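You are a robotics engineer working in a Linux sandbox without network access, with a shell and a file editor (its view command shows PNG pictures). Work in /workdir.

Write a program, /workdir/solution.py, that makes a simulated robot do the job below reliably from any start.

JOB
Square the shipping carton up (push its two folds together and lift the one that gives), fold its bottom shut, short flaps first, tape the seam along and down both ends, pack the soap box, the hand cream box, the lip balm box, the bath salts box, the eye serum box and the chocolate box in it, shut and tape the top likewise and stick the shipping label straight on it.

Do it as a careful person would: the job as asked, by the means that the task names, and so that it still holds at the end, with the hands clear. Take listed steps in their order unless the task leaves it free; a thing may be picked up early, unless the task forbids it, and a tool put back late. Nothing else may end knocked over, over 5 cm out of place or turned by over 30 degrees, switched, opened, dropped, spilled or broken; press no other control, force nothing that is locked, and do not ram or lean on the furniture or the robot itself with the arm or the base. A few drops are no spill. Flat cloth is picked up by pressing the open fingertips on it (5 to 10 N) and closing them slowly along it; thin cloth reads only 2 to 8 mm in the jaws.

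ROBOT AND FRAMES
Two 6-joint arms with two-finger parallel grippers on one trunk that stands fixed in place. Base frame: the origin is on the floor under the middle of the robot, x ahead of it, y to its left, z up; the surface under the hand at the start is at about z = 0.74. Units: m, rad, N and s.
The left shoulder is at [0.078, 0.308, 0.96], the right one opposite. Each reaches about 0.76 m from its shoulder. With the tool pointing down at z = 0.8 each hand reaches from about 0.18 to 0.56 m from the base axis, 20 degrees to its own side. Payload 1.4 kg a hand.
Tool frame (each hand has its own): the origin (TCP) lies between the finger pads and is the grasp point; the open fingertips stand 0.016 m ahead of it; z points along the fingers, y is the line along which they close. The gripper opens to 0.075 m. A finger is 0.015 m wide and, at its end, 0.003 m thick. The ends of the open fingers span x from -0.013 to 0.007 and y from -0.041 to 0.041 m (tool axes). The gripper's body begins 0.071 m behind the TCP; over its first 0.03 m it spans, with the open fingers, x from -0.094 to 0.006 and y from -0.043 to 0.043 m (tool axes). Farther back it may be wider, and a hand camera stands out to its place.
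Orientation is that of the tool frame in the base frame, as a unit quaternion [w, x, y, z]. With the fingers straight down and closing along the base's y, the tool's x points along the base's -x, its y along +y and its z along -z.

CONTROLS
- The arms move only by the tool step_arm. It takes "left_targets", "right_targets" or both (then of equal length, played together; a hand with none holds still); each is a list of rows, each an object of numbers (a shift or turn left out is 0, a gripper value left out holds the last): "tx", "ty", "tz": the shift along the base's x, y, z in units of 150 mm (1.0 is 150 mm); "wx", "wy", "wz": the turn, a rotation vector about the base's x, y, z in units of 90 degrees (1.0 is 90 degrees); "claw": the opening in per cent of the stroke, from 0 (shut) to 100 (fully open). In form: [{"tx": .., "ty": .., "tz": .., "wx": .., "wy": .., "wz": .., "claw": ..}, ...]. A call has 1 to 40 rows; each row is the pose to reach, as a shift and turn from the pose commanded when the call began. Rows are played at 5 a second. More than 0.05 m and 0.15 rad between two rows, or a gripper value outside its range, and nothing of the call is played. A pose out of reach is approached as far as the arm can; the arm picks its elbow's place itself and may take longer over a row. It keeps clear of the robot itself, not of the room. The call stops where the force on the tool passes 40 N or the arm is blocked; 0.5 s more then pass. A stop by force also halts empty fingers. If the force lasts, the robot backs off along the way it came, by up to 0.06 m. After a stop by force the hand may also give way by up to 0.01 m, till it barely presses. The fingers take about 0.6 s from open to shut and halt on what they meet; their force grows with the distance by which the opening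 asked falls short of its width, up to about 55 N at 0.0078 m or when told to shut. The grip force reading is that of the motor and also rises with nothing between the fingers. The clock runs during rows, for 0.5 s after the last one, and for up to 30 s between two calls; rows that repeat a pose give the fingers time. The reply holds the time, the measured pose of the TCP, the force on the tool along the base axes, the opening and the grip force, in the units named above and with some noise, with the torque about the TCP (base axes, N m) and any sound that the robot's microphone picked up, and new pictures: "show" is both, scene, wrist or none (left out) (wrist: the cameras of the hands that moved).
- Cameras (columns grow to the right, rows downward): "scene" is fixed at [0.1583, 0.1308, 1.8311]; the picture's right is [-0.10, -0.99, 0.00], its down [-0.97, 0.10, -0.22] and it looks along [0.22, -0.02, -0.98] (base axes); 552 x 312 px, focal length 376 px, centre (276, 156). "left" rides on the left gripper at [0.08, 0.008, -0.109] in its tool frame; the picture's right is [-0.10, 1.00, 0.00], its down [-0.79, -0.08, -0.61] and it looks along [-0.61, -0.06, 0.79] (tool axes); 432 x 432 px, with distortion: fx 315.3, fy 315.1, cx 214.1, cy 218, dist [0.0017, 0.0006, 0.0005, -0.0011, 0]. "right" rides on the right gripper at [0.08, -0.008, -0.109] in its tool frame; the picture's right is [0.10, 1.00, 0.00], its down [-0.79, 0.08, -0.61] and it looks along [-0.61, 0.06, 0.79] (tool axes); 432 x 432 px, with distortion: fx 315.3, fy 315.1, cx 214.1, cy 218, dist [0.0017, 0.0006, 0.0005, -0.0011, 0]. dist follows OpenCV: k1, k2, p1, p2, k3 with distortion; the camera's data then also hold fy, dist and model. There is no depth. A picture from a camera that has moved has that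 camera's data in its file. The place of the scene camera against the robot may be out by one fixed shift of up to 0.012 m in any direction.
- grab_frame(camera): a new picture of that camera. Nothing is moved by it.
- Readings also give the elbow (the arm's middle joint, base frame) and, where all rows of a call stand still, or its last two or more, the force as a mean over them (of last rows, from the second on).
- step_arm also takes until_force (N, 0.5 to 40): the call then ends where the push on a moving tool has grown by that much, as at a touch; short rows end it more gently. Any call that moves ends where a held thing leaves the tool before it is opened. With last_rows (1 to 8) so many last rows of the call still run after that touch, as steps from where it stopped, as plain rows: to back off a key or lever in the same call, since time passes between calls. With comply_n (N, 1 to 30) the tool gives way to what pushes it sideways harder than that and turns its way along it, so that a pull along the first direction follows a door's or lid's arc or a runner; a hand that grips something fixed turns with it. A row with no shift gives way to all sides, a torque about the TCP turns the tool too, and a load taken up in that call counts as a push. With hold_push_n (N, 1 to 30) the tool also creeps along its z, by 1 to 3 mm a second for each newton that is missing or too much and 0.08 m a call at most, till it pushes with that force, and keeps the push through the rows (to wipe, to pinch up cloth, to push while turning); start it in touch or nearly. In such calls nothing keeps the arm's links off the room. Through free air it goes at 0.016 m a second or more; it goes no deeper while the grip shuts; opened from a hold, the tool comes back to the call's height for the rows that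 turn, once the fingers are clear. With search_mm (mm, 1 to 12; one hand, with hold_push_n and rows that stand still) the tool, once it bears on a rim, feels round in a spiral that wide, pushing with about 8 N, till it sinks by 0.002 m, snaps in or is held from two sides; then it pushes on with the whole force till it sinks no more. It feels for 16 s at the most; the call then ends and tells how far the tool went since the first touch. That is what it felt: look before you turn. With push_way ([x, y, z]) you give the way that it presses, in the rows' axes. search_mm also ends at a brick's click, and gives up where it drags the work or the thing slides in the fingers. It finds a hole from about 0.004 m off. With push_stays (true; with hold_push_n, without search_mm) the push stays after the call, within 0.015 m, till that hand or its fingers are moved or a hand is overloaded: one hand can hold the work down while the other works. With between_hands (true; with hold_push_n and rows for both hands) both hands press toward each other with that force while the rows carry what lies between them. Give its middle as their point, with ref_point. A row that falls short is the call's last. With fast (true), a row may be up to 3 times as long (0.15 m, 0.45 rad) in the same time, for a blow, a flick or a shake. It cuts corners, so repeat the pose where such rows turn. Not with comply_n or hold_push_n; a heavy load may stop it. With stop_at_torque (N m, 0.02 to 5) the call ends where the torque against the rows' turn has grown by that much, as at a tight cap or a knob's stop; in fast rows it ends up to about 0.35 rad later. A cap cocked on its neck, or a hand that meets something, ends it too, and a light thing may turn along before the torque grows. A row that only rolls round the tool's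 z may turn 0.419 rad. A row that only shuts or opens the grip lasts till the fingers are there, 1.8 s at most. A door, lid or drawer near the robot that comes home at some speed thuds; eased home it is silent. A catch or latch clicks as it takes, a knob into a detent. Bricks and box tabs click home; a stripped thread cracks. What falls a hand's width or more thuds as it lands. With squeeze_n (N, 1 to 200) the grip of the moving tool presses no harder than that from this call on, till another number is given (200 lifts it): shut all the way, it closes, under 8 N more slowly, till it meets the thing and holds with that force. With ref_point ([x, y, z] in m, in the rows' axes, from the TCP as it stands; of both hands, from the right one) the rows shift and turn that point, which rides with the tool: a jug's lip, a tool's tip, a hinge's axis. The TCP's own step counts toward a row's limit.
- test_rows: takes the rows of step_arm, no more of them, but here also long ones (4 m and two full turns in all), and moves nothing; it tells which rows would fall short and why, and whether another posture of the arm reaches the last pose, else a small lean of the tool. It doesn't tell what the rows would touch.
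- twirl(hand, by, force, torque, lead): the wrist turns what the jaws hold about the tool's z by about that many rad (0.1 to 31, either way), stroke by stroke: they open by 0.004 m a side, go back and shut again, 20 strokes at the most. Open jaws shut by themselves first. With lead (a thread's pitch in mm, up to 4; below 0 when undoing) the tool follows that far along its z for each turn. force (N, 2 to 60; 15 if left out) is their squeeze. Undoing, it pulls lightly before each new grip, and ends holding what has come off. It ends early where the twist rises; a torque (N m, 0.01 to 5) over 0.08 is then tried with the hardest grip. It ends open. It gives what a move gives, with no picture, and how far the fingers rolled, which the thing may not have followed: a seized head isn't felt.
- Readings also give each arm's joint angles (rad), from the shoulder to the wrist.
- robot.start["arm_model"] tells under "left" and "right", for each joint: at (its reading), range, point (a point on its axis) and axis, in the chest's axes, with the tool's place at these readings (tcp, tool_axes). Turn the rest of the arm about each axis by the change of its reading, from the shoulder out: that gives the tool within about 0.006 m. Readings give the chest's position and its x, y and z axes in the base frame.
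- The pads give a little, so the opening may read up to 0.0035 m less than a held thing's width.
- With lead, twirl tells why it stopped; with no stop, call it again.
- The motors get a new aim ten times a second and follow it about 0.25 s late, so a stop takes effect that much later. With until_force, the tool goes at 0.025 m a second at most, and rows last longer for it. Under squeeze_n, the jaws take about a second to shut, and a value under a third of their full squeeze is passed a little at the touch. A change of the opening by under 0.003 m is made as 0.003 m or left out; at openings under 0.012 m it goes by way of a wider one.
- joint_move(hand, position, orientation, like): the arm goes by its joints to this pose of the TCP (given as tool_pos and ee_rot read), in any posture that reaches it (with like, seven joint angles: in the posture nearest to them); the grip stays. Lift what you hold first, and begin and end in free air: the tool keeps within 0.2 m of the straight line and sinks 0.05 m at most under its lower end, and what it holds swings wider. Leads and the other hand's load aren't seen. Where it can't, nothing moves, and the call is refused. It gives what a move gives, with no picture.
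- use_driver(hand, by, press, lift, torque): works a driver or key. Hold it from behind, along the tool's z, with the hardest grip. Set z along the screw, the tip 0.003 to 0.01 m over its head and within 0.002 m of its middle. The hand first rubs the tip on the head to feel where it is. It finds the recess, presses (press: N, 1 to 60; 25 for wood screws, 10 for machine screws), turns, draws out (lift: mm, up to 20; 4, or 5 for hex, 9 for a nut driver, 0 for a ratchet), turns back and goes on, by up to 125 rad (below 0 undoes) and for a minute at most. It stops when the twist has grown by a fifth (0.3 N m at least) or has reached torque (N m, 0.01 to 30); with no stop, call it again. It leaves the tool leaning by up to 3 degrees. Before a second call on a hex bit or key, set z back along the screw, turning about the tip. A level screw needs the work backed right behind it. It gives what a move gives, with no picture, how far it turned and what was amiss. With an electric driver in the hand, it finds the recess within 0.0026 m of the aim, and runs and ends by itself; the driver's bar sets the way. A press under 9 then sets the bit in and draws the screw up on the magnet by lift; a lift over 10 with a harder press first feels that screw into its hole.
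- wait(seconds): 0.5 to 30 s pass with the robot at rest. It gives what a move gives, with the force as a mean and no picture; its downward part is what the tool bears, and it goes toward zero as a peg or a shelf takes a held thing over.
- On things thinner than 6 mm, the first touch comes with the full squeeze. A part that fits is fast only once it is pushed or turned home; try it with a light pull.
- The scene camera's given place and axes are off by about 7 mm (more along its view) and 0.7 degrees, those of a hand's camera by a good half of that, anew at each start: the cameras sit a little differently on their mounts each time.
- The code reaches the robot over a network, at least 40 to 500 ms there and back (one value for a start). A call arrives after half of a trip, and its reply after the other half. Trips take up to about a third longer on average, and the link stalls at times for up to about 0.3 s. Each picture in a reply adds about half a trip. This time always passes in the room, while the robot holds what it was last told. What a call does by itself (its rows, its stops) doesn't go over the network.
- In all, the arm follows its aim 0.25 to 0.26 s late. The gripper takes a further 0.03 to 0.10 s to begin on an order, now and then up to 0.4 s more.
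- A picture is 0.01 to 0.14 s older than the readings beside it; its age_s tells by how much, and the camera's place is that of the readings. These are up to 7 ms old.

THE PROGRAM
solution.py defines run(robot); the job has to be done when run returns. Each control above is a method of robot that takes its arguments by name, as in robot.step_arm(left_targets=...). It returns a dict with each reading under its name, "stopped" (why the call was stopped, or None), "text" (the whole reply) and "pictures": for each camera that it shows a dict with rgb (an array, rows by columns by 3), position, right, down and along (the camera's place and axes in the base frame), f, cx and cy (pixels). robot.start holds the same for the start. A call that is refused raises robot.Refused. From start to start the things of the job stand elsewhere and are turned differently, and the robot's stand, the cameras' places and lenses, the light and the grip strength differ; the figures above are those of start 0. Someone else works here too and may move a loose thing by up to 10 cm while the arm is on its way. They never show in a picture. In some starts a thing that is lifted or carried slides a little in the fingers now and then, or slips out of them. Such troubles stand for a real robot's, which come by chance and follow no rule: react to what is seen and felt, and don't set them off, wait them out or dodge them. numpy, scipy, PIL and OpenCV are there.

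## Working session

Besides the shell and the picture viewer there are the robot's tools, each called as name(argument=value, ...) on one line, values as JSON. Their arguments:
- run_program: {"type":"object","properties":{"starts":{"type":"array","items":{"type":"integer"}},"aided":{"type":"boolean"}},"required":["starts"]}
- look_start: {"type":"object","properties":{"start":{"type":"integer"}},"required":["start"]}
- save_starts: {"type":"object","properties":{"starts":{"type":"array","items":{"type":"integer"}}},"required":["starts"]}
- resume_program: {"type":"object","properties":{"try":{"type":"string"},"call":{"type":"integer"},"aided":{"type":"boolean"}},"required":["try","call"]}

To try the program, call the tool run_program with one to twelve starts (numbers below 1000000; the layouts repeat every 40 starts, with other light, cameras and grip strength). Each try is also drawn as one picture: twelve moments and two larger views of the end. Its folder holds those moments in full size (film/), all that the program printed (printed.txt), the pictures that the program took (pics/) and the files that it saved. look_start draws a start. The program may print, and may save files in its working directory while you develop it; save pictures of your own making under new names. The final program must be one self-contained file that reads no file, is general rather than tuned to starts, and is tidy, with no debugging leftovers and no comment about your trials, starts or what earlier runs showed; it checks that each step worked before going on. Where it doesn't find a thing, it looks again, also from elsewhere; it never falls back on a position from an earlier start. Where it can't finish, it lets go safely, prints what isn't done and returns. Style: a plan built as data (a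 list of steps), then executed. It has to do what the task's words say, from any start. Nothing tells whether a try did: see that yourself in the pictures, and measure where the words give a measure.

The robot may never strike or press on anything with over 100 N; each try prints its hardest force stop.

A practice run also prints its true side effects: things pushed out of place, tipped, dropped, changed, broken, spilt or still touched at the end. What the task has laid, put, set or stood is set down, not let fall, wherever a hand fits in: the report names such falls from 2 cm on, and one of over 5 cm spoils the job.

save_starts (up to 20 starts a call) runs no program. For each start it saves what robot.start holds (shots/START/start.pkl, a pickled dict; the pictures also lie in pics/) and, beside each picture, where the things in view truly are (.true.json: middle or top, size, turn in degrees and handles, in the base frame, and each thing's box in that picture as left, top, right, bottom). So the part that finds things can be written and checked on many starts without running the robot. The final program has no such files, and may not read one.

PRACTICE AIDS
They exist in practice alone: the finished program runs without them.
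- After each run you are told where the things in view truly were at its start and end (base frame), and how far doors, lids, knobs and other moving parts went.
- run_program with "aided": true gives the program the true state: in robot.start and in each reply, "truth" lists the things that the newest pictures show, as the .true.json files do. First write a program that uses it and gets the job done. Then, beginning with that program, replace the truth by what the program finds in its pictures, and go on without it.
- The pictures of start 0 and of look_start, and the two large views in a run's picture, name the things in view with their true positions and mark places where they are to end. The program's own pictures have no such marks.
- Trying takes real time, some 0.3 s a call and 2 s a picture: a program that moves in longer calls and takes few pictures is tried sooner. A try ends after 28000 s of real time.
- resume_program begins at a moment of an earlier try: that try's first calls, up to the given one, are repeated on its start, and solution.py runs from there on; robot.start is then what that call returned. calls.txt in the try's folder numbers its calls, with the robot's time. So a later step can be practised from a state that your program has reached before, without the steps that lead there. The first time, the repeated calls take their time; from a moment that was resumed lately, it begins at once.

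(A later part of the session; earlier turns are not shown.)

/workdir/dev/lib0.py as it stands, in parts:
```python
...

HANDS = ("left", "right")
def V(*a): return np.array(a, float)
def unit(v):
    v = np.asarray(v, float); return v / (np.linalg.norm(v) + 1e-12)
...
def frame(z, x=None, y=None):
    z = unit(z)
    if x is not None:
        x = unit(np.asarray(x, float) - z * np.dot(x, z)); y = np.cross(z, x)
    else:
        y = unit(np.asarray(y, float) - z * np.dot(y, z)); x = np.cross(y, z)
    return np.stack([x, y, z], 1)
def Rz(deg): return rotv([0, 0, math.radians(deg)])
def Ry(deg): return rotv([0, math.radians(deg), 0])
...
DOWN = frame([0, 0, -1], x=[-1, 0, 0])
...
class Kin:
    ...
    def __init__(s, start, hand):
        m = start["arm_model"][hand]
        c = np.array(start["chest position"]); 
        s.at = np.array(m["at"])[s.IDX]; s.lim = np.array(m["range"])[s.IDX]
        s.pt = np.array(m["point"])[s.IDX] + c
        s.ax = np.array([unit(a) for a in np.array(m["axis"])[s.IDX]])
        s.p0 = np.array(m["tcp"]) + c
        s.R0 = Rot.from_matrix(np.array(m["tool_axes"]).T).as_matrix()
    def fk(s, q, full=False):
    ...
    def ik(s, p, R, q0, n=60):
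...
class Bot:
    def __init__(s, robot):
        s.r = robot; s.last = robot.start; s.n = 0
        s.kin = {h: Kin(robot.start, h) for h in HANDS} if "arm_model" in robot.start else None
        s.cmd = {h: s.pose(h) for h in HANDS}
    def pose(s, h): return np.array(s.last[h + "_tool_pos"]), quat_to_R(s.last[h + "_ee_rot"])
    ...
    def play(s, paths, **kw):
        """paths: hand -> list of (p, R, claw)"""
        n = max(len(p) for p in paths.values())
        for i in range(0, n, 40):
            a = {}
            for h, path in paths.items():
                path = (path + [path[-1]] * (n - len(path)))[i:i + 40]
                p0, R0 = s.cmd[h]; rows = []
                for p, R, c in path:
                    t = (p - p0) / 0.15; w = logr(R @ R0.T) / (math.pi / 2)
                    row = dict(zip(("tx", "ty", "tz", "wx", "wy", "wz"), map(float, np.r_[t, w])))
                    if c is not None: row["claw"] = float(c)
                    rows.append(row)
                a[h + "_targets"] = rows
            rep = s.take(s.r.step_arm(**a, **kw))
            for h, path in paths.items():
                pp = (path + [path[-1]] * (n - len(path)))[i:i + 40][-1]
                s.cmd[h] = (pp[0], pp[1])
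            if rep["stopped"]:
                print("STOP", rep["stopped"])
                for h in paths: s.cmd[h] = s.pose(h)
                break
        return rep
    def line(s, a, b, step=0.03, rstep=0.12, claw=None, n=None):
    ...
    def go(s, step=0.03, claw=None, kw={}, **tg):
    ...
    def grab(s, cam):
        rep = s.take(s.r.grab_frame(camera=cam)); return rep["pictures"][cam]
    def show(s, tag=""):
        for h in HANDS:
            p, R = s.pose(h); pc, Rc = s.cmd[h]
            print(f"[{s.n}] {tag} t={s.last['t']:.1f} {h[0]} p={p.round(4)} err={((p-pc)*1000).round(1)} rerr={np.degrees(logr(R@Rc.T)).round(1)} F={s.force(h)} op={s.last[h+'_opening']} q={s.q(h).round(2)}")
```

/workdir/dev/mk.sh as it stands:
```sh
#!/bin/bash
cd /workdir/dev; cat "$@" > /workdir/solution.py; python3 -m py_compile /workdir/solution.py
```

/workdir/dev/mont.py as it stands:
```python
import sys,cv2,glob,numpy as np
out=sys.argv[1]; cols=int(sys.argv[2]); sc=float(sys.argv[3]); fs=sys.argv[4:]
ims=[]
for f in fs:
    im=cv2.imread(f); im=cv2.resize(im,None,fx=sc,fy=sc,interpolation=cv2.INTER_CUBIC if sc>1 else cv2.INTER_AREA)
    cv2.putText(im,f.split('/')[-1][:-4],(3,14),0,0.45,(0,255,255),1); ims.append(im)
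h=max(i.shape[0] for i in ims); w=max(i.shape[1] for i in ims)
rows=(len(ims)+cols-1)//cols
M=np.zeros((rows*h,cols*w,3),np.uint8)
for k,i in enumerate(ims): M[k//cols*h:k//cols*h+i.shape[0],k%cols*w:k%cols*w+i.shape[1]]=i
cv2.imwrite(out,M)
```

View /tmp/m.png

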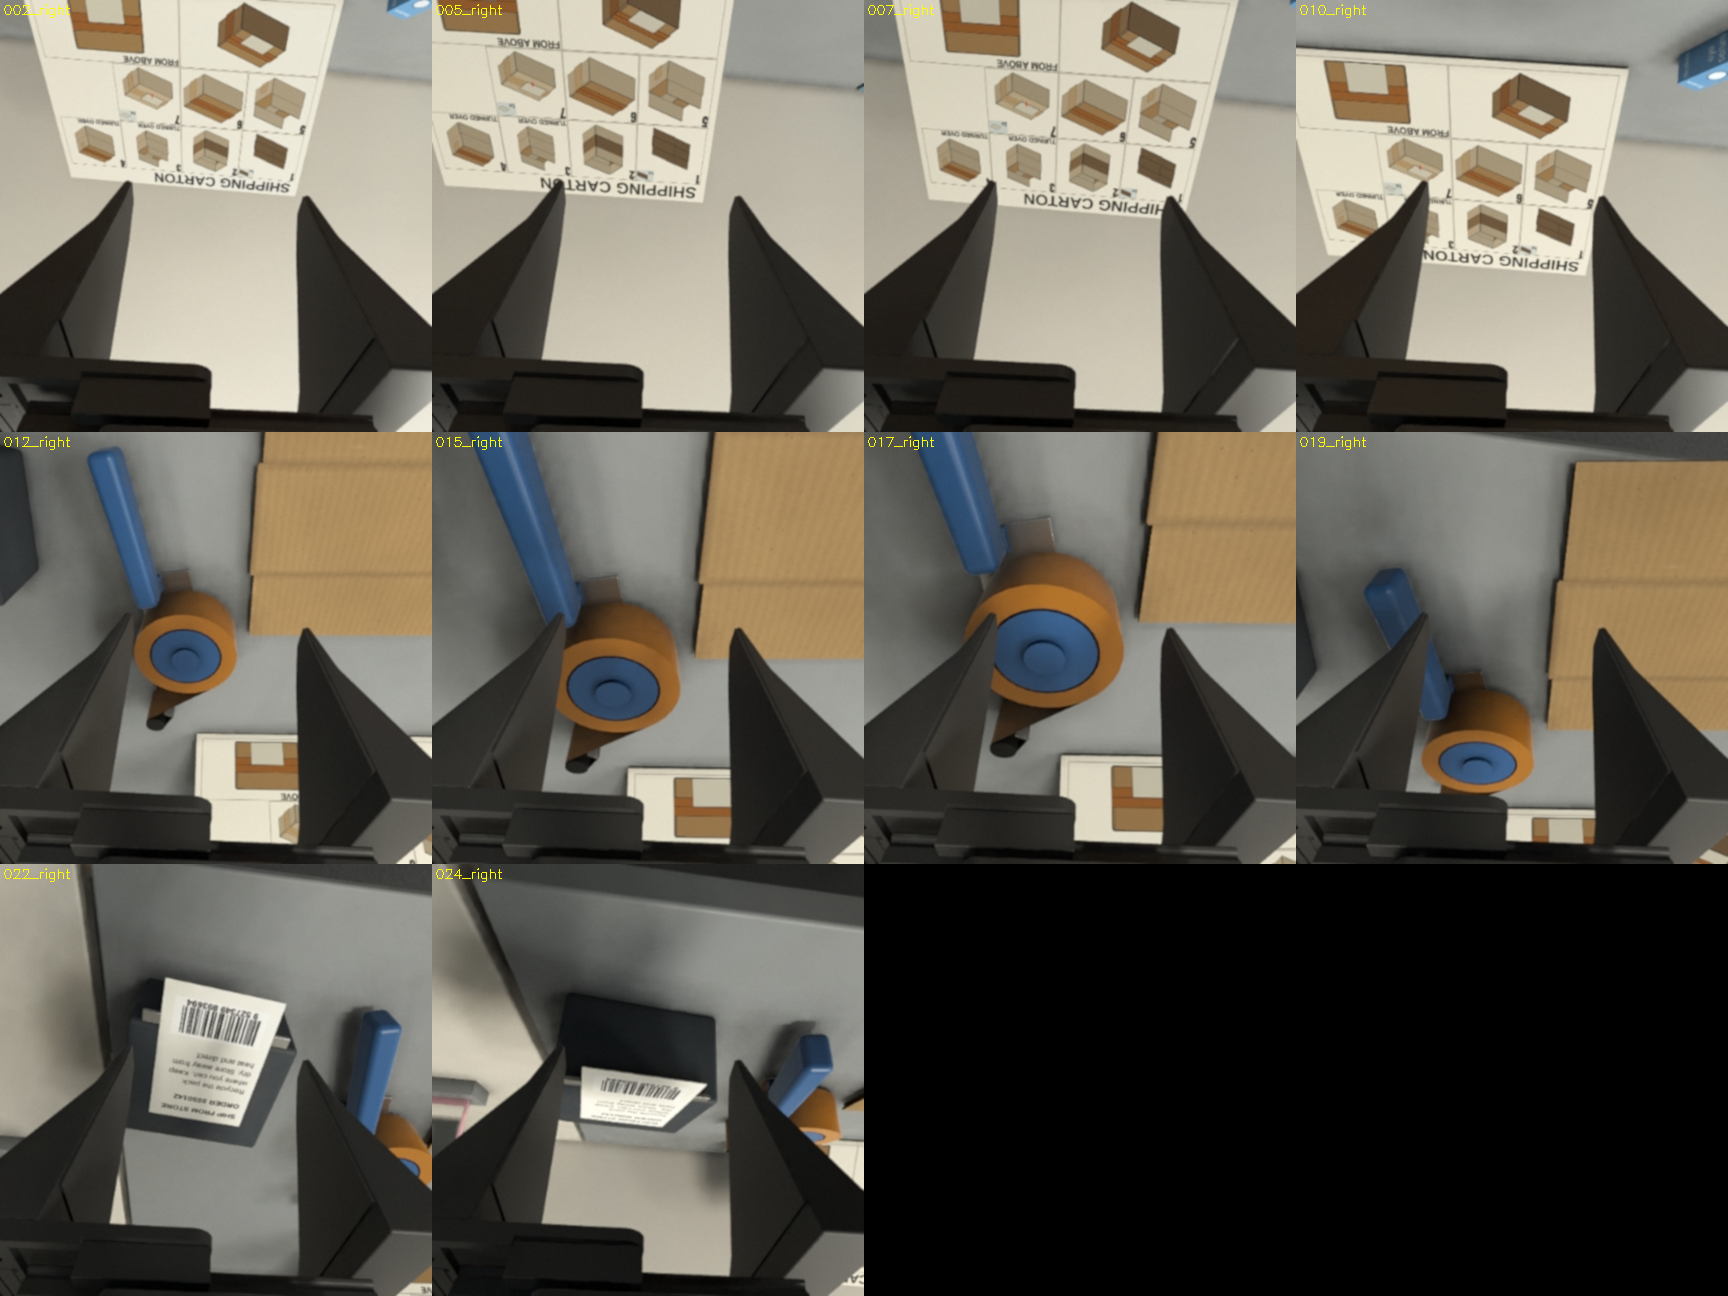

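```bash
cd /workdir; python3 -c "
import cv2,numpy as np
a=cv2.imread('runs/004_start3/pics/005_right.png')[0:210,0:320][::-1,::-1]
b=cv2.imread('runs/004_start3/pics/010_right.png')[50:260,10:330][::-1,::-1]
cv2.imwrite('/tmp/m.png',cv2.resize(np.vstack([a,b]),None,fx=3.6,fy=3.6,interpolation=cv2.INTER_CUBIC))
print(cv2.imread('runs/004_start3/film/11_24s.png').shape,cv2.imread('runs/004_start3/film.png').shape)"
```

```text
(400, 640, 3) (1000, 1280, 3)
```

View /tmp/m.png

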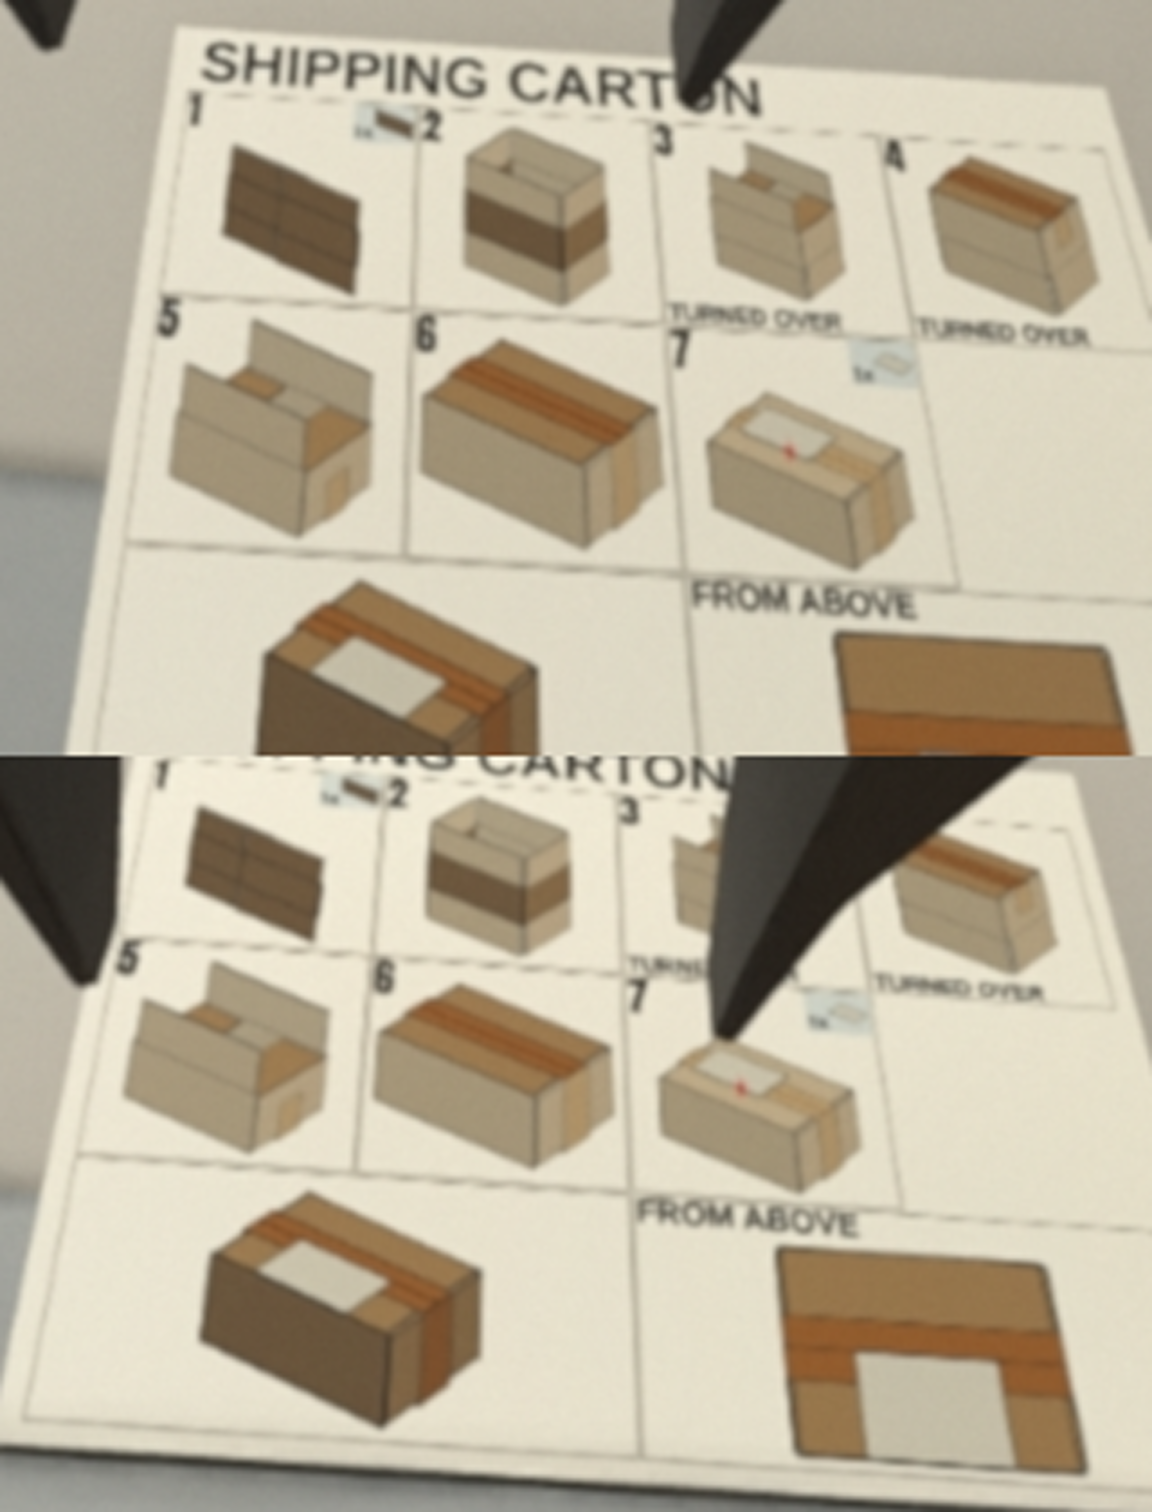

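View /workdir/runs/004_start3/film.png

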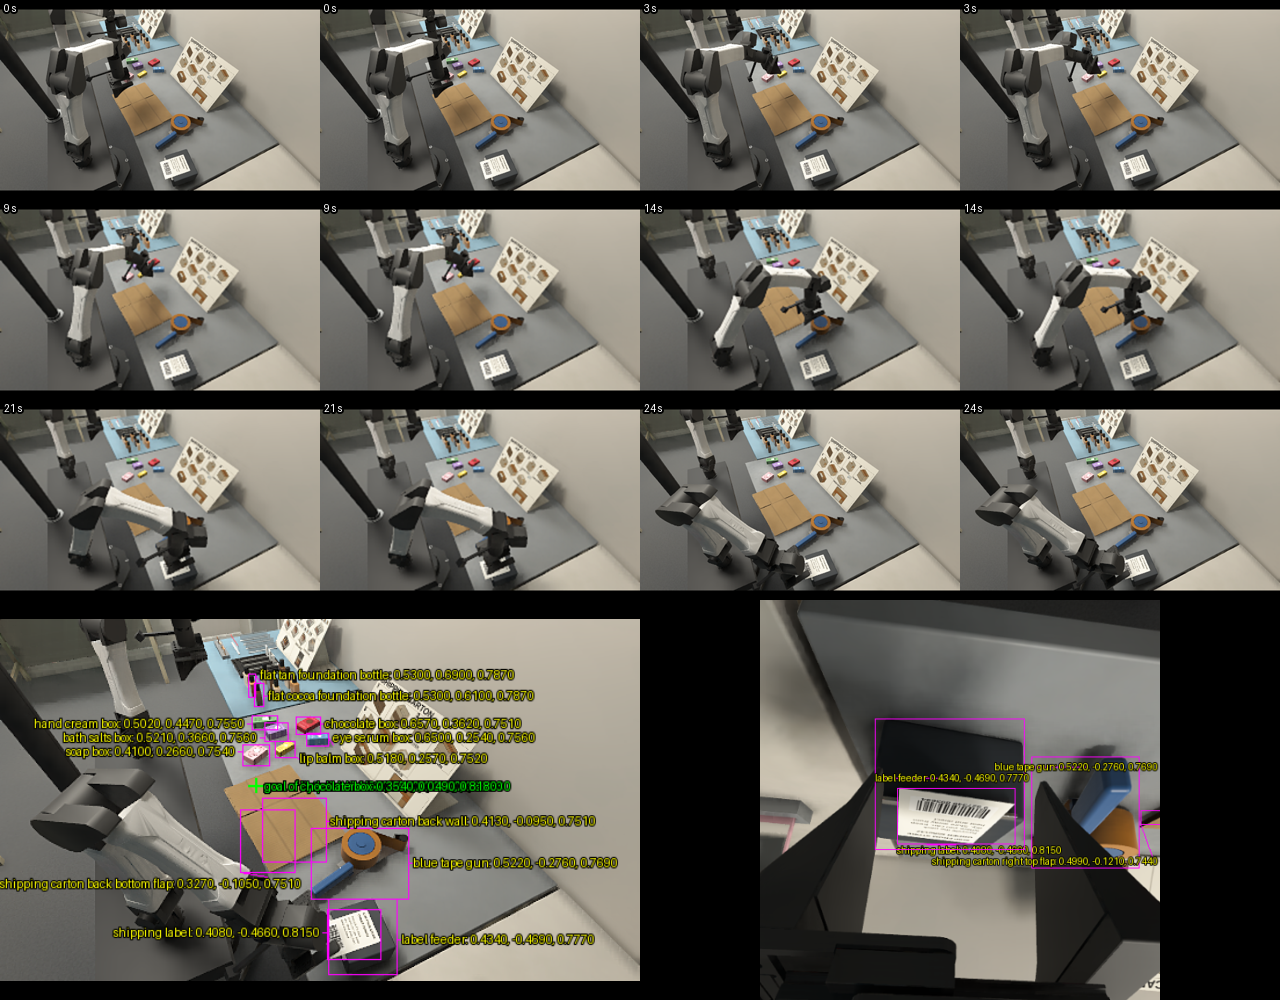

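```bash
cd /workdir/dev && cat >> lib0.py <<'E'
    def truth(s, name):
        for t in s.last.get("truth", []):
            if t["name"] == name: return t
    def grip(s, h, claw, n=4, **kw):
        p, R = s.cmd[h]
        return s.play({h: [(p, R, claw)] * n}, **kw)
    def settle(s, h, p, R, n=2):
        for _ in range(n):
            pm, Rm = s.pose(h); pc, Rc = s.cmd[h]
            s.go(**{h: (pc + (p - pm), R @ Rm.T @ Rc)})
def cam_pose(hand, eye, at, up):
    """tool pose that puts the hand camera at eye looking at 'at' with picture-up 'up'"""
    sg = 1 if hand == "right" else -1
    along = unit([-0.61, 0.06 * sg, 0.79]); down = unit([-0.79, 0.08 * sg, -0.61])
    C = frame(along, y=down)
    W = frame(np.array(at) - np.array(eye), y=-np.array(up, float))
    R = W @ C.T
    return np.array(eye) - R @ V(0.08, -0.008 * sg, -0.109), R
E
cat > e2.py <<'E'
def run(robot):
    b = Bot(robot)
    c = V(0.522, -0.276, 0.769); G = Rz(14); h = V(0.436, -0.315, 0.769)
    head = c + G @ V(0.12, -0.03, 0)
    # close looks at the head
    b.go(right=(V(0.45, -0.25, 0.95), DOWN))
    for yaw, d, z in ((14, 0.0, 0.85), (80, 0.0, 0.85), (-70, 0.0, 0.85)):
        R = Rz(yaw) @ DOWN
        p = head + R @ V(-0.04, 0, 0); p[2] = z
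        b.go(right=(p, R)); b.show(); b.grab('right')
    R = G @ Ry(-20) @ DOWN
    b.go(right=[(h + V(0, 0, 0.12), R)]); b.grab('right')
    b.go(right=[(h + V(0, 0, 0.04), R)]); b.grab('right')
    b.go(right=[(h + G @ V(0.015, 0, -0.004), R)], step=0.01); b.show(); b.grab('right')
    b.grip('right', 0); b.show(); b.grab('right')
    p = b.cmd['right'][0]
    b.go(right=[(p + V(0, 0, 0.12), R)], step=0.015); b.show(); b.grab('right'); b.grab('scene'); print(b.truth('blue tape gun'))
    R2 = Rz(60) @ R
    b.go(right=[(V(0.38, -0.12, 0.92), R2)], step=0.02); b.show(); b.grab('scene'); print(b.truth('blue tape gun'))
    b.go(left=[(V(0.42, 0.2, 0.98), DOWN)]); 
    b.go(left=[(V(0.42, 0.15, 0.98), Rz(-90) @ DOWN)]); b.grab('left'); print(b.truth('blue tape gun'))
    b.go(left=[(V(0.42, 0.2, 0.90), Rz(-90) @Ry(-35)@ DOWN)]); b.grab('left'); print(b.truth('blue tape gun')); b.show()
E
./mk.sh lib0.py e2.py
```

```text
(no output)
```

run_program(starts=[3], aided=true)

```text
start 3: the program ran to its end; ended at 38 s after 25 calls; force stops 0; side effects: none; picture: runs/005_start3/film.png
truly, at the start (base frame, m): shipping carton middle [0.396, 0.054, 0.742], turned -84.0 degrees; soap box middle [0.41, 0.266, 0.754], turned -61.0 degrees; shipping carton inside top [0.354, 0.049, 0.818], turned -84.0 degrees; hand cream box middle [0.502, 0.447, 0.755], turned -102.0 degrees; lip balm box middle [0.518, 0.257, 0.752], turned -70.0 degrees; bath salts box middle [0.521, 0.366, 0.756], turned -86.0 degrees; eye serum box middle [0.65, 0.254, 0.756], turned -110.0 degrees; chocolate box middle [0.657, 0.362, 0.751], turned -69.0 degrees; shipping label middle [0.408, -0.466, 0.815], turned -96.0 degrees; shipping carton back bottom flap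 middle [0.327, -0.105, 0.751], turned to 0.0 degrees (shut 90.0, open 0.0); shipping carton front bottom flap middle [0.31, 0.044, 0.742], turned to 0.0 degrees (shut 90.0, open 0.0); shipping carton left bottom flap middle [0.31, 0.079, 0.748], turned to 0.0 degrees (shut 90.0, open 0.0); shipping carton back wall middle [0.413, -0.095, 0.751], turned to 178.0 degrees (shut 90.0, open 0.0); shipping carton left wall middle [0.392, 0.089, 0.748], turned to 2.0 degrees (shut 90.0, open 0.0); shipping carton back top flap middle [0.499, -0.086, 0.751], turned to 0.0 degrees (shut 90.0, open 0.0); shipping carton front top flap middle [0.482, 0.063, 0.742], turned to 0.0 degrees (shut 90.0, open 0.0)
truly, at the end (base frame, m): shipping carton middle [0.396, 0.054, 0.742], turned -84.0 degrees; soap box middle [0.41, 0.266, 0.754], turned -61.0 degrees; shipping carton inside top [0.354, 0.049, 0.818], turned -84.0 degrees; hand cream box middle [0.502, 0.447, 0.755], turned -102.0 degrees; lip balm box middle [0.518, 0.257, 0.752], turned -70.0 degrees; bath salts box middle [0.521, 0.366, 0.756], turned -86.0 degrees; eye serum box middle [0.65, 0.254, 0.756], turned -110.0 degrees; chocolate box middle [0.657, 0.362, 0.751], turned -69.0 degrees; shipping label middle [0.408, -0.466, 0.815], turned -96.0 degrees; shipping carton left wall middle [0.392, 0.089, 0.748], turned to 2.0 degrees (shut 90.0, open 0.0); shipping carton left top flap middle [0.474, 0.098, 0.748], turned to 0.0 degrees (shut 90.0, open 0.0); shipping carton front top flap middle [0.482, 0.063, 0.742], turned to 0.0 degrees (shut 90.0, open 0.0); shipping carton left bottom flap middle [0.31, 0.079, 0.748], turned to 0.0 degrees (shut 90.0, open 0.0); shipping carton front bottom flap middle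 [0.31, 0.044, 0.742], turned to 0.0 degrees (shut 90.0, open 0.0); shipping carton back wall middle [0.413, -0.095, 0.751], turned to 178.0 degrees (shut 90.0, open 0.0); shipping carton back top flap middle [0.499, -0.086, 0.751], turned to 0.0 degrees (shut 90.0, open 0.0)
truly, parts that move: shipping carton back bottom flap turns from 90 (shut) to 0 (open) degrees: 0 at the start, 0 to 0 on the way, 0 at the end; shipping carton front bottom flap turns from 90 (shut) to 0 (open) degrees: 0 at the start, 0 to 0 on the way, 0 at the end; shipping carton left bottom flap turns from 90 (shut) to 0 (open) degrees: 0 at the start, 0 to 0 on the way, 0 at the end; shipping carton back wall turns from 90 (shut) to 0 (open) degrees: 178 at the start, 178 to 178 on the way, 178 at the end; shipping carton left wall turns from 90 (shut) to 0 (open) degrees: 2 at the start, 2 to 2 on the way, 2 at the end; shipping carton back top flap turns from 90 (shut) to 0 (open) degrees: 0 at the start, 0 to 0 on the way, 0 at the end; shipping carton front top flap turns from 90 (shut) to 0 (open) degrees: 0 at the start, 0 to 0 on the way, 0 at the end; shipping carton right top flap turns from 90 (shut) to 0 (open) degrees: -0 at the start, -0 to -0 on the way, -0 at the end
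.3272 0.3305 0.955 ] err=[ 0.1 -0.3  0. ] rerr=[ 0.1 -0.   0. ] F=[ 1.2 -0.2  0.3] op=0.0749 q=[-0.09  0.16  1.76  1.23  1.58 -0.1 ]
[2]  t=4.1 r p=[ 0.4917 -0.2526  0.932 ] err=[-192.8   13.8   82. ] rerr=[ -0.2  -0.4 -11.4] F=[-5.6  0.1 -1.5] op=0.0749 q=[0.1  0.92 0.68 1.54 1.57 0.06]
[4]  t=7.3 l p=[0.3272 0.3305 0.955 ] err=[ 0.1 -0.3  0. ] rerr=[ 0.1 -0.   0. ] F=[ 0.1 -0.4 -0.8] op=0.0749 q=[-0.09  0.16  1.75  1.23  1.58 -0.1 ]
[4]  t=7.3 r p=[ 0.4605 -0.2247  0.9285] err=[-192.1   12.    78.5] rerr=[  0.2   0.1 -11.8] F=[-2.8 -0.9 -0.4] op=0.0749 q=[ 0.27  0.65  1.16  1.33  1.57 -0.92]
[6]  t=12.9 l p=[0.3272 0.3306 0.955 ] err=[ 0.1 -0.2  0. ] rerr=[ 0.1 -0.   0. ] F=[ 0.6 -0.3  0.4] op=0.0749 q=[-0.09  0.16  1.75  1.23  1.58 -0.1 ]
[6]  t=12.9 r p=[ 0.4654 -0.2993  0.9293] err=[-194.    14.4   79.3] rerr=[ -0.4   0.3 -10.9] F=[ 0.1 -0.4  0.5] op=0.0749 q=[-0.1   0.58  1.28  1.29  1.58  1.31]
[12]  t=19.9 l p=[0.3273 0.3306 0.9551] err=[ 0.2 -0.2  0.1] rerr=[ 0.1 -0.   0. ] F=[ 0.3  0.8 -0.3] op=0.0749 q=[-0.09  0.16  1.75  1.23  1.58 -0.1 ]
[12]  t=19.9 r p=[ 0.2438 -0.3017  0.9281] err=[-206.8    9.7  163.1] rerr=[  3.9   0.3 -10.9] F=[-0.5  0.1  0.4] op=0.0749 q=[-0.08 -0.5   2.4   0.9   1.46 -0.11]
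[14]  t=22.3 l p=[0.3273 0.3306 0.9551] err=[ 0.2 -0.2  0.1] rerr=[ 0.1 -0.   0. ] F=[-0.3 -0.4  0.2] op=0.0749 q=[-0.09  0.16  1.75  1.23  1.58 -0.1 ]
[14]  t=22.3 r p=[ 0.2427 -0.3011  0.9269] err=[-207.9   10.3  161.9] rerr=[  3.8   0.6 -10.8] F=[ 0.3 -0.4  0.5] op=0.0 q=[-0.08 -0.5   2.41  0.9   1.46 -0.11]
[16]  t=25.1 l p=[0.3273 0.3306 0.9551] err=[ 0.2 -0.2  0.1] rerr=[ 0.1 -0.   0. ] F=[ 0.5 -0.1 -1. ] op=0.0749 q=[-0.09  0.16  1.75  1.23  1.58 -0.1 ]
[16]  t=25.1 r p=[ 0.242  -0.3024  1.0467] err=[-208.6    9.   161.7] rerr=[  3.6   0.4 -10.7] F=[ 0.2 -0.3 -1.7] op=0.0 q=[-0.09 -0.44  1.89  1.35  1.46 -0.11]
None
[19]  t=29.0 l p=[0.3273 0.3306 0.9551] err=[ 0.2 -0.2  0.1] rerr=[ 0.1 -0.   0. ] F=[ 0.5 -0.8  0. ] op=0.0749 q=[-0.09  0.16  1.75  1.23  1.58 -0.1 ]
[19]  t=29.0 r p=[ 0.1715 -0.1127  1.0838] err=[-208.5    7.3  163.8] rerr=[  1.3   3.6 -11.3] F=[-0.2 -1.3 -2.2] op=0.0 q=[ 0.97 -0.26  1.62  1.44  1.46 -0.09]
None
None
None
[25]  t=37.5 l p=[0.4185 0.2013 0.9001] err=[-1.5  1.3  0.1] rerr=[0.4 0.2 0.2] F=[ 2.1 -0.1 -0.3] op=0.0749 q=[ 0.11  0.36  1.74  0.97  0.97 -1.43]
[25]  t=37.5 r p=[ 0.1714 -0.1124  1.084 ] err=[-208.6    7.6  164. ] rerr=[  1.3   3.6 -11.3] F=[-0.2 -0.7 -1. ] op=0.0 q=[ 0.97 -0.26  1.62  1.44  1.47 -0.09]
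```

```bash
cd /workdir; cat > dev/last.sh <<'E'
#!/bin/bash
ls -d /workdir/runs/* | sort | tail -${1:-1} | head -1
E
chmod +x dev/last.sh; R=$(dev/last.sh); echo $R; grep -v ' l p=' $R/printed.txt | cut -c1-260; python3 dev/mont.py /tmp/m.png 4 1.0 $(ls $R/pics/*.png | tail -n +4 | grep -v scene)
```

```text
/workdir/runs/005_start3
[2]  t=4.1 r p=[ 0.4917 -0.2526  0.932 ] err=[-192.8   13.8   82. ] rerr=[ -0.2  -0.4 -11.4] F=[-5.6  0.1 -1.5] op=0.0749 q=[0.1  0.92 0.68 1.54 1.57 0.06]
[4]  t=7.3 r p=[ 0.4605 -0.2247  0.9285] err=[-192.1   12.    78.5] rerr=[  0.2   0.1 -11.8] F=[-2.8 -0.9 -0.4] op=0.0749 q=[ 0.27  0.65  1.16  1.33  1.57 -0.92]
[6]  t=12.9 r p=[ 0.4654 -0.2993  0.9293] err=[-194.    14.4   79.3] rerr=[ -0.4   0.3 -10.9] F=[ 0.1 -0.4  0.5] op=0.0749 q=[-0.1   0.58  1.28  1.29  1.58  1.31]
[12]  t=19.9 r p=[ 0.2438 -0.3017  0.9281] err=[-206.8    9.7  163.1] rerr=[  3.9   0.3 -10.9] F=[-0.5  0.1  0.4] op=0.0749 q=[-0.08 -0.5   2.4   0.9   1.46 -0.11]
[14]  t=22.3 r p=[ 0.2427 -0.3011  0.9269] err=[-207.9   10.3  161.9] rerr=[  3.8   0.6 -10.8] F=[ 0.3 -0.4  0.5] op=0.0 q=[-0.08 -0.5   2.41  0.9   1.46 -0.11]
[16]  t=25.1 r p=[ 0.242  -0.3024  1.0467] err=[-208.6    9.   161.7] rerr=[  3.6   0.4 -10.7] F=[ 0.2 -0.3 -1.7] op=0.0 q=[-0.09 -0.44  1.89  1.35  1.46 -0.11]
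None
[19]  t=29.0 r p=[ 0.1715 -0.1127  1.0838] err=[-208.5    7.3  163.8] rerr=[  1.3   3.6 -11.3] F=[-0.2 -1.3 -2.2] op=0.0 q=[ 0.97 -0.26  1.62  1.44  1.46 -0.09]
None
None
None
[25]  t=37.5 r p=[ 0.1714 -0.1124  1.084 ] err=[-208.6    7.6  164. ] rerr=[  1.3   3.6 -11.3] F=[-0.2 -0.7 -1. ] op=0.0 q=[ 0.97 -0.26  1.62  1.44  1.47 -0.09]
```

View /tmp/m.png

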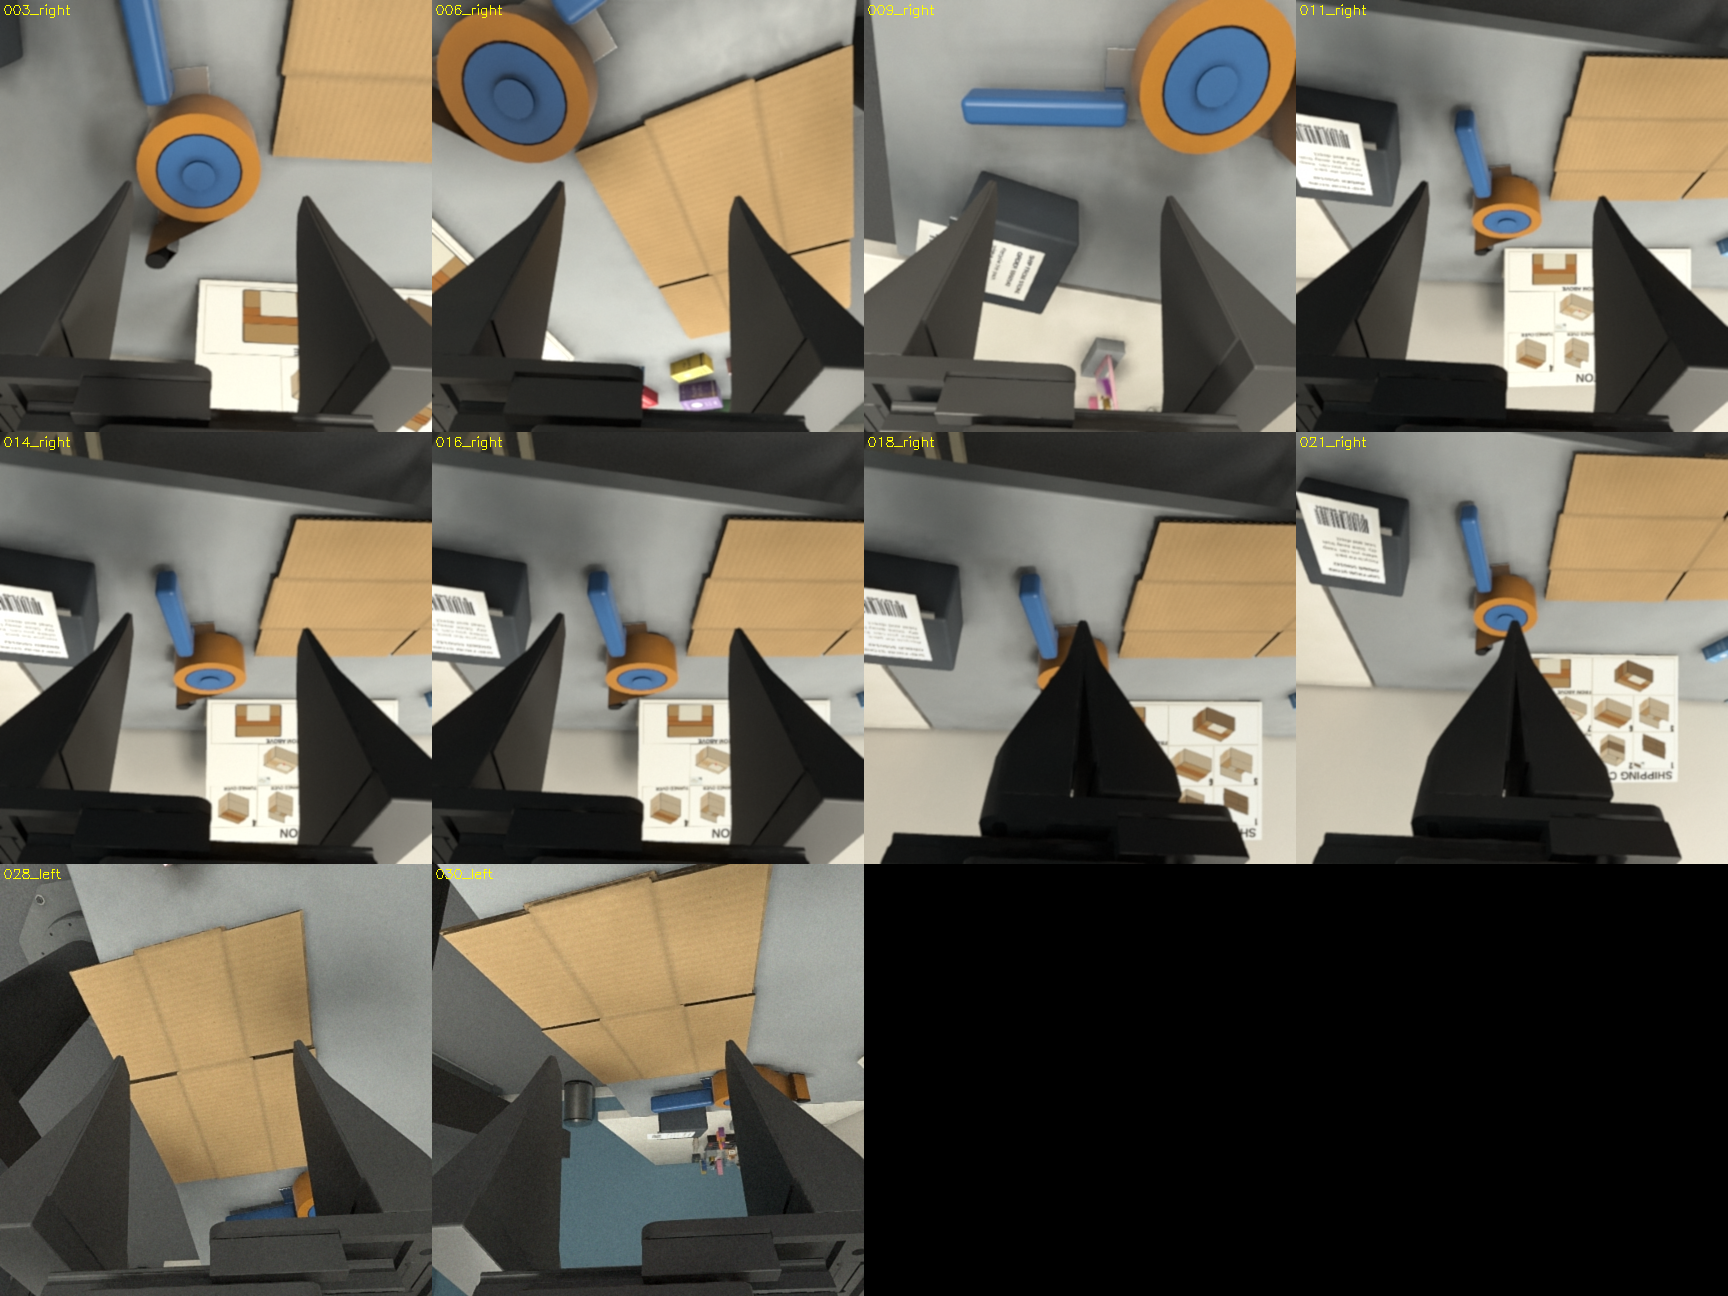

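```bash
cd /workdir/dev; cat > reach.py <<'E'
import pickle
from lib0 import *
S=pickle.load(open('../shots/3/start.pkl','rb'))
K={h:Kin(S,h) for h in HANDS}
def solve(h,p,R,q0=None):
    k=K[h]; best=None
    sg=1 if h=='right' else -1
    az=math.atan2(p[1]+0.3*sg,p[0]-0.06)*sg
    for q in ([q0] if q0 is not None else [])+[[az,0.5,1.4,1.0,1.57,az],[az,0.3,1.9,0.0,1.57,0],[az,0.3,1.9,0.0,1.57,1.5],[az,0.3,1.9,0.0,1.57,-1.5]]:
        q,e=k.ik(np.array(p,float),R,q)
        if e<5e-4: return q,e
        if best is None or e<best[1]: best=(q,e)
    return best
if __name__=='__main__':
  for tilt in (-30,0,20,45,70,90):
    print('tilt fwd',tilt)
    for z in (0.75,0.8,0.85,0.9,0.95,1.0,1.05,1.1,1.2):
        ok=[r for r in np.arange(0.05,0.8,0.01) if solve('right',V(0.06+r,-0.3,z),Ry(-tilt)@DOWN)[1]<5e-4]
        print('  ',z,(round(ok[0],2),round(ok[-1],2)) if ok else None,end='')
    print()
  p,R,P,A=K['right'].fk(np.array([0,0,1.57,0,1.57,0]),True); print(p,R,P,A)
E
python3 reach.py | sed 's/np.float64//g'; cat /workdir/runs/005_start3/calls.txt | head -5
```

```text
tilt fwd -30
   0.75 ((0.05), (0.35))   0.8 ((0.05), (0.34))   0.85 ((0.05), (0.31))   0.9 ((0.05), (0.26))   0.95 ((0.05), (0.17))   1.0 None   1.05 None   1.1 None   1.2 None
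tilt fwd 0
   0.75 ((0.06), (0.49))   0.8 ((0.05), (0.48))   0.85 ((0.05), (0.47))   0.9 ((0.05), (0.45))   0.95 ((0.05), (0.41))   1.0 ((0.1), (0.35))   1.05 None   1.1 None   1.2 None
tilt fwd 20
   0.75 ((0.14), (0.57))   0.8 ((0.09), (0.57))   0.85 ((0.05), (0.56))   0.9 ((0.05), (0.54))   0.95 ((0.05), (0.52))   1.0 ((0.06), (0.49))   1.05 ((0.1), (0.45))   1.1 ((0.19), (0.36))   1.2 None
tilt fwd 45
   0.75 ((0.25), (0.67))   0.8 ((0.24), (0.67))   0.85 ((0.14), (0.66))   0.9 ((0.11), (0.65))   0.95 ((0.07), (0.63))   1.0 ((0.05), (0.61))   1.05 ((0.05), (0.58))   1.1 ((0.07), (0.54))   1.2 ((0.17), (0.42))
tilt fwd 70
   0.75 ((0.42), (0.74))   0.8 ((0.37), (0.74))   0.85 ((0.32), (0.74))   0.9 ((0.29), (0.74))   0.95 ((0.2), (0.73))   1.0 ((0.17), (0.72))   1.05 ((0.12), (0.7))   1.1 ((0.05), (0.67))   1.2 ((0.05), (0.59))
tilt fwd 90
   0.75 ((0.59), (0.74))   0.8 ((0.57), (0.76))   0.85 ((0.53), (0.77))   0.9 ((0.47), (0.77))   0.95 ((0.34), (0.77))   1.0 ((0.24), (0.77))   1.05 ((0.22), (0.75))   1.1 ((0.18), (0.74))   1.2 ((0.05), (0.69))
[ 0.56528716 -0.2998896   1.24060873] [[ 7.68063358e-04 -8.30891301e-04  9.99999360e-01]
 [ 1.11117165e-05  9.99999655e-01  8.30883011e-04]
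 [-9.99999705e-01  1.04735386e-05  7.68072326e-04]] [[ 0.06       -0.3         0.9193    ]
 [ 0.08001124 -0.30001657  0.9602    ]
 [ 0.07997872 -0.2999761   1.22423448]
 [ 0.32494964 -0.29994351  1.28440251]
 [ 0.39896651 -0.29997404  1.32396917]
 [ 0.43424986 -0.29998723  1.28449671]] [[ 0.00000000e+00  0.00000000e+00  1.00000000e+00]
 [-2.22393978e-05  1.00000000e+00  0.00000000e+00]
 [-2.22393978e-05  1.00000000e+00  8.99534176e-18]
 [-2.22393978e-05  1.00000000e+00  1.79054544e-17]
 [ 7.73672526e-04  1.72060111e-08 -9.99999701e-01]
 [ 9.99999363e-01  8.27803038e-04  7.67372298e-04]]
1 2.7 s step_arm
2 4.1 s step_arm
3 4.4 s grab_frame
4 7.3 s step_arm
5 7.6 s grab_frame
```

```bash
cd /workdir/dev && python3 - <<'E'
s=open('lib0.py').read()
s=s.replace('''            if rep["stopped"]:
                print("STOP", rep["stopped"])
                for h in paths: s.cmd[h] = s.pose(h)
                break
''','''            extra = [l for l in rep["text"].split("\\n") if not l.startswith(("t:", "left_", "right_", "left joints", "right joints", "chest", "truth"))]
            if extra: print(f"  [{s.n}] NOTE", extra)
            if rep["stopped"] or any("short" in l or "reach" in l for l in extra):
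                print("STOP", rep["stopped"])
                for h in paths: s.cmd[h] = s.pose(h)
                break
''')
s=s.replace('''        n = max(len(p) for p in paths.values())
''','''        n = max(len(p) for p in paths.values())
        if s.kin:
            for h, path in paths.items():
                q = s.q(h)
                for j, (p, R, c) in enumerate(path):
                    q, e = s.kin[h].ik(p, R, q)
                    if e > 2e-3:
                        print(f"  IK! {h} row {j}/{len(path)} e={e:.4f} p={p.round(3)} q={q.round(2)}"); break
''')
s=s.replace('''    def show(s, tag=""):
        for h in HANDS:''','''    def show(s, tag="", hands=HANDS):
        for h in hands:''')
s=s.replace('''        s.kin = {h: Kin(robot.start, h) for h in HANDS} if "arm_model" in robot.start else None''','''        s.kin = {h: Kin(robot.start if "arm_model" in robot.start else MODEL, h) for h in HANDS}''')
import pickle
S=pickle.load(open('../shots/3/start.pkl','rb'))
s=s.replace('HANDS = (','MODEL = '+repr({'arm_model':S['arm_model'],'chest position':S['chest position']})+'\nHANDS = (')
open('lib0.py','w').write(s)
E
cat > e2.py <<'E'
def run(robot):
    b = Bot(robot); r = ['right']
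    c = V(0.391, -0.177, 0.769); G = Rz(-7); h = V(0.296, -0.184, 0.769)
    head = c + G @ V(0.13, -0.03, 0)
    b.go(right=(V(0.40, -0.25, 0.95), DOWN))
    for yaw, off, z in ((0, 0.0, 0.83), (60, 0.03, 0.83), (-60, 0.03, 0.83)):
        R = Ry(-12) @ Rz(yaw) @ DOWN
        p = head + R @ V(-off, 0, 0); p[2] = z
        b.go(right=(p, R)); b.show('', r); b.grab('right')
    R = G @ Ry(-20) @ DOWN
    b.go(right=[(h + V(0, 0, 0.12), R)]); b.grab('right')
    b.go(right=[(h + V(0, 0, 0.04), R)]); b.grab('right')
    b.go(right=[(h + G @ V(0.015, 0, -0.004), R)], step=0.01); b.show('', r); b.grab('right')
    b.grip('right', 0); b.show('', r); b.grab('right')
    p = b.cmd['right'][0]
    b.go(right=[(p + V(0, 0, 0.12), R)], step=0.015); b.show('', r); b.grab('right'); b.grab('scene'); print(b.truth('blue tape gun'))
    R2 = Rz(80) @ R
    b.go(right=[(V(0.36, -0.16, 0.90), R2)], step=0.02); b.show('', r); b.grab('scene'); print(b.truth('blue tape gun'))
    b.go(left=[(V(0.36, 0.2, 0.98), DOWN)]); 
    b.go(left=[(V(0.40, 0.10, 0.98), Ry(-10)@Rz(-90) @ DOWN)]); b.grab('left'); print(b.truth('blue tape gun'))
    b.go(left=[(V(0.40, 0.14, 0.95), Rz(-90) @Ry(-25)@ DOWN)]); b.grab('left')
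    b.go(left=[(V(0.40, 0.16, 0.88), Rz(-90) @Ry(-45)@ DOWN)]); b.grab('left'); print(b.truth('blue tape gun')); b.show()
E
./mk.sh lib0.py e2.py
```

```text
(no output)
```

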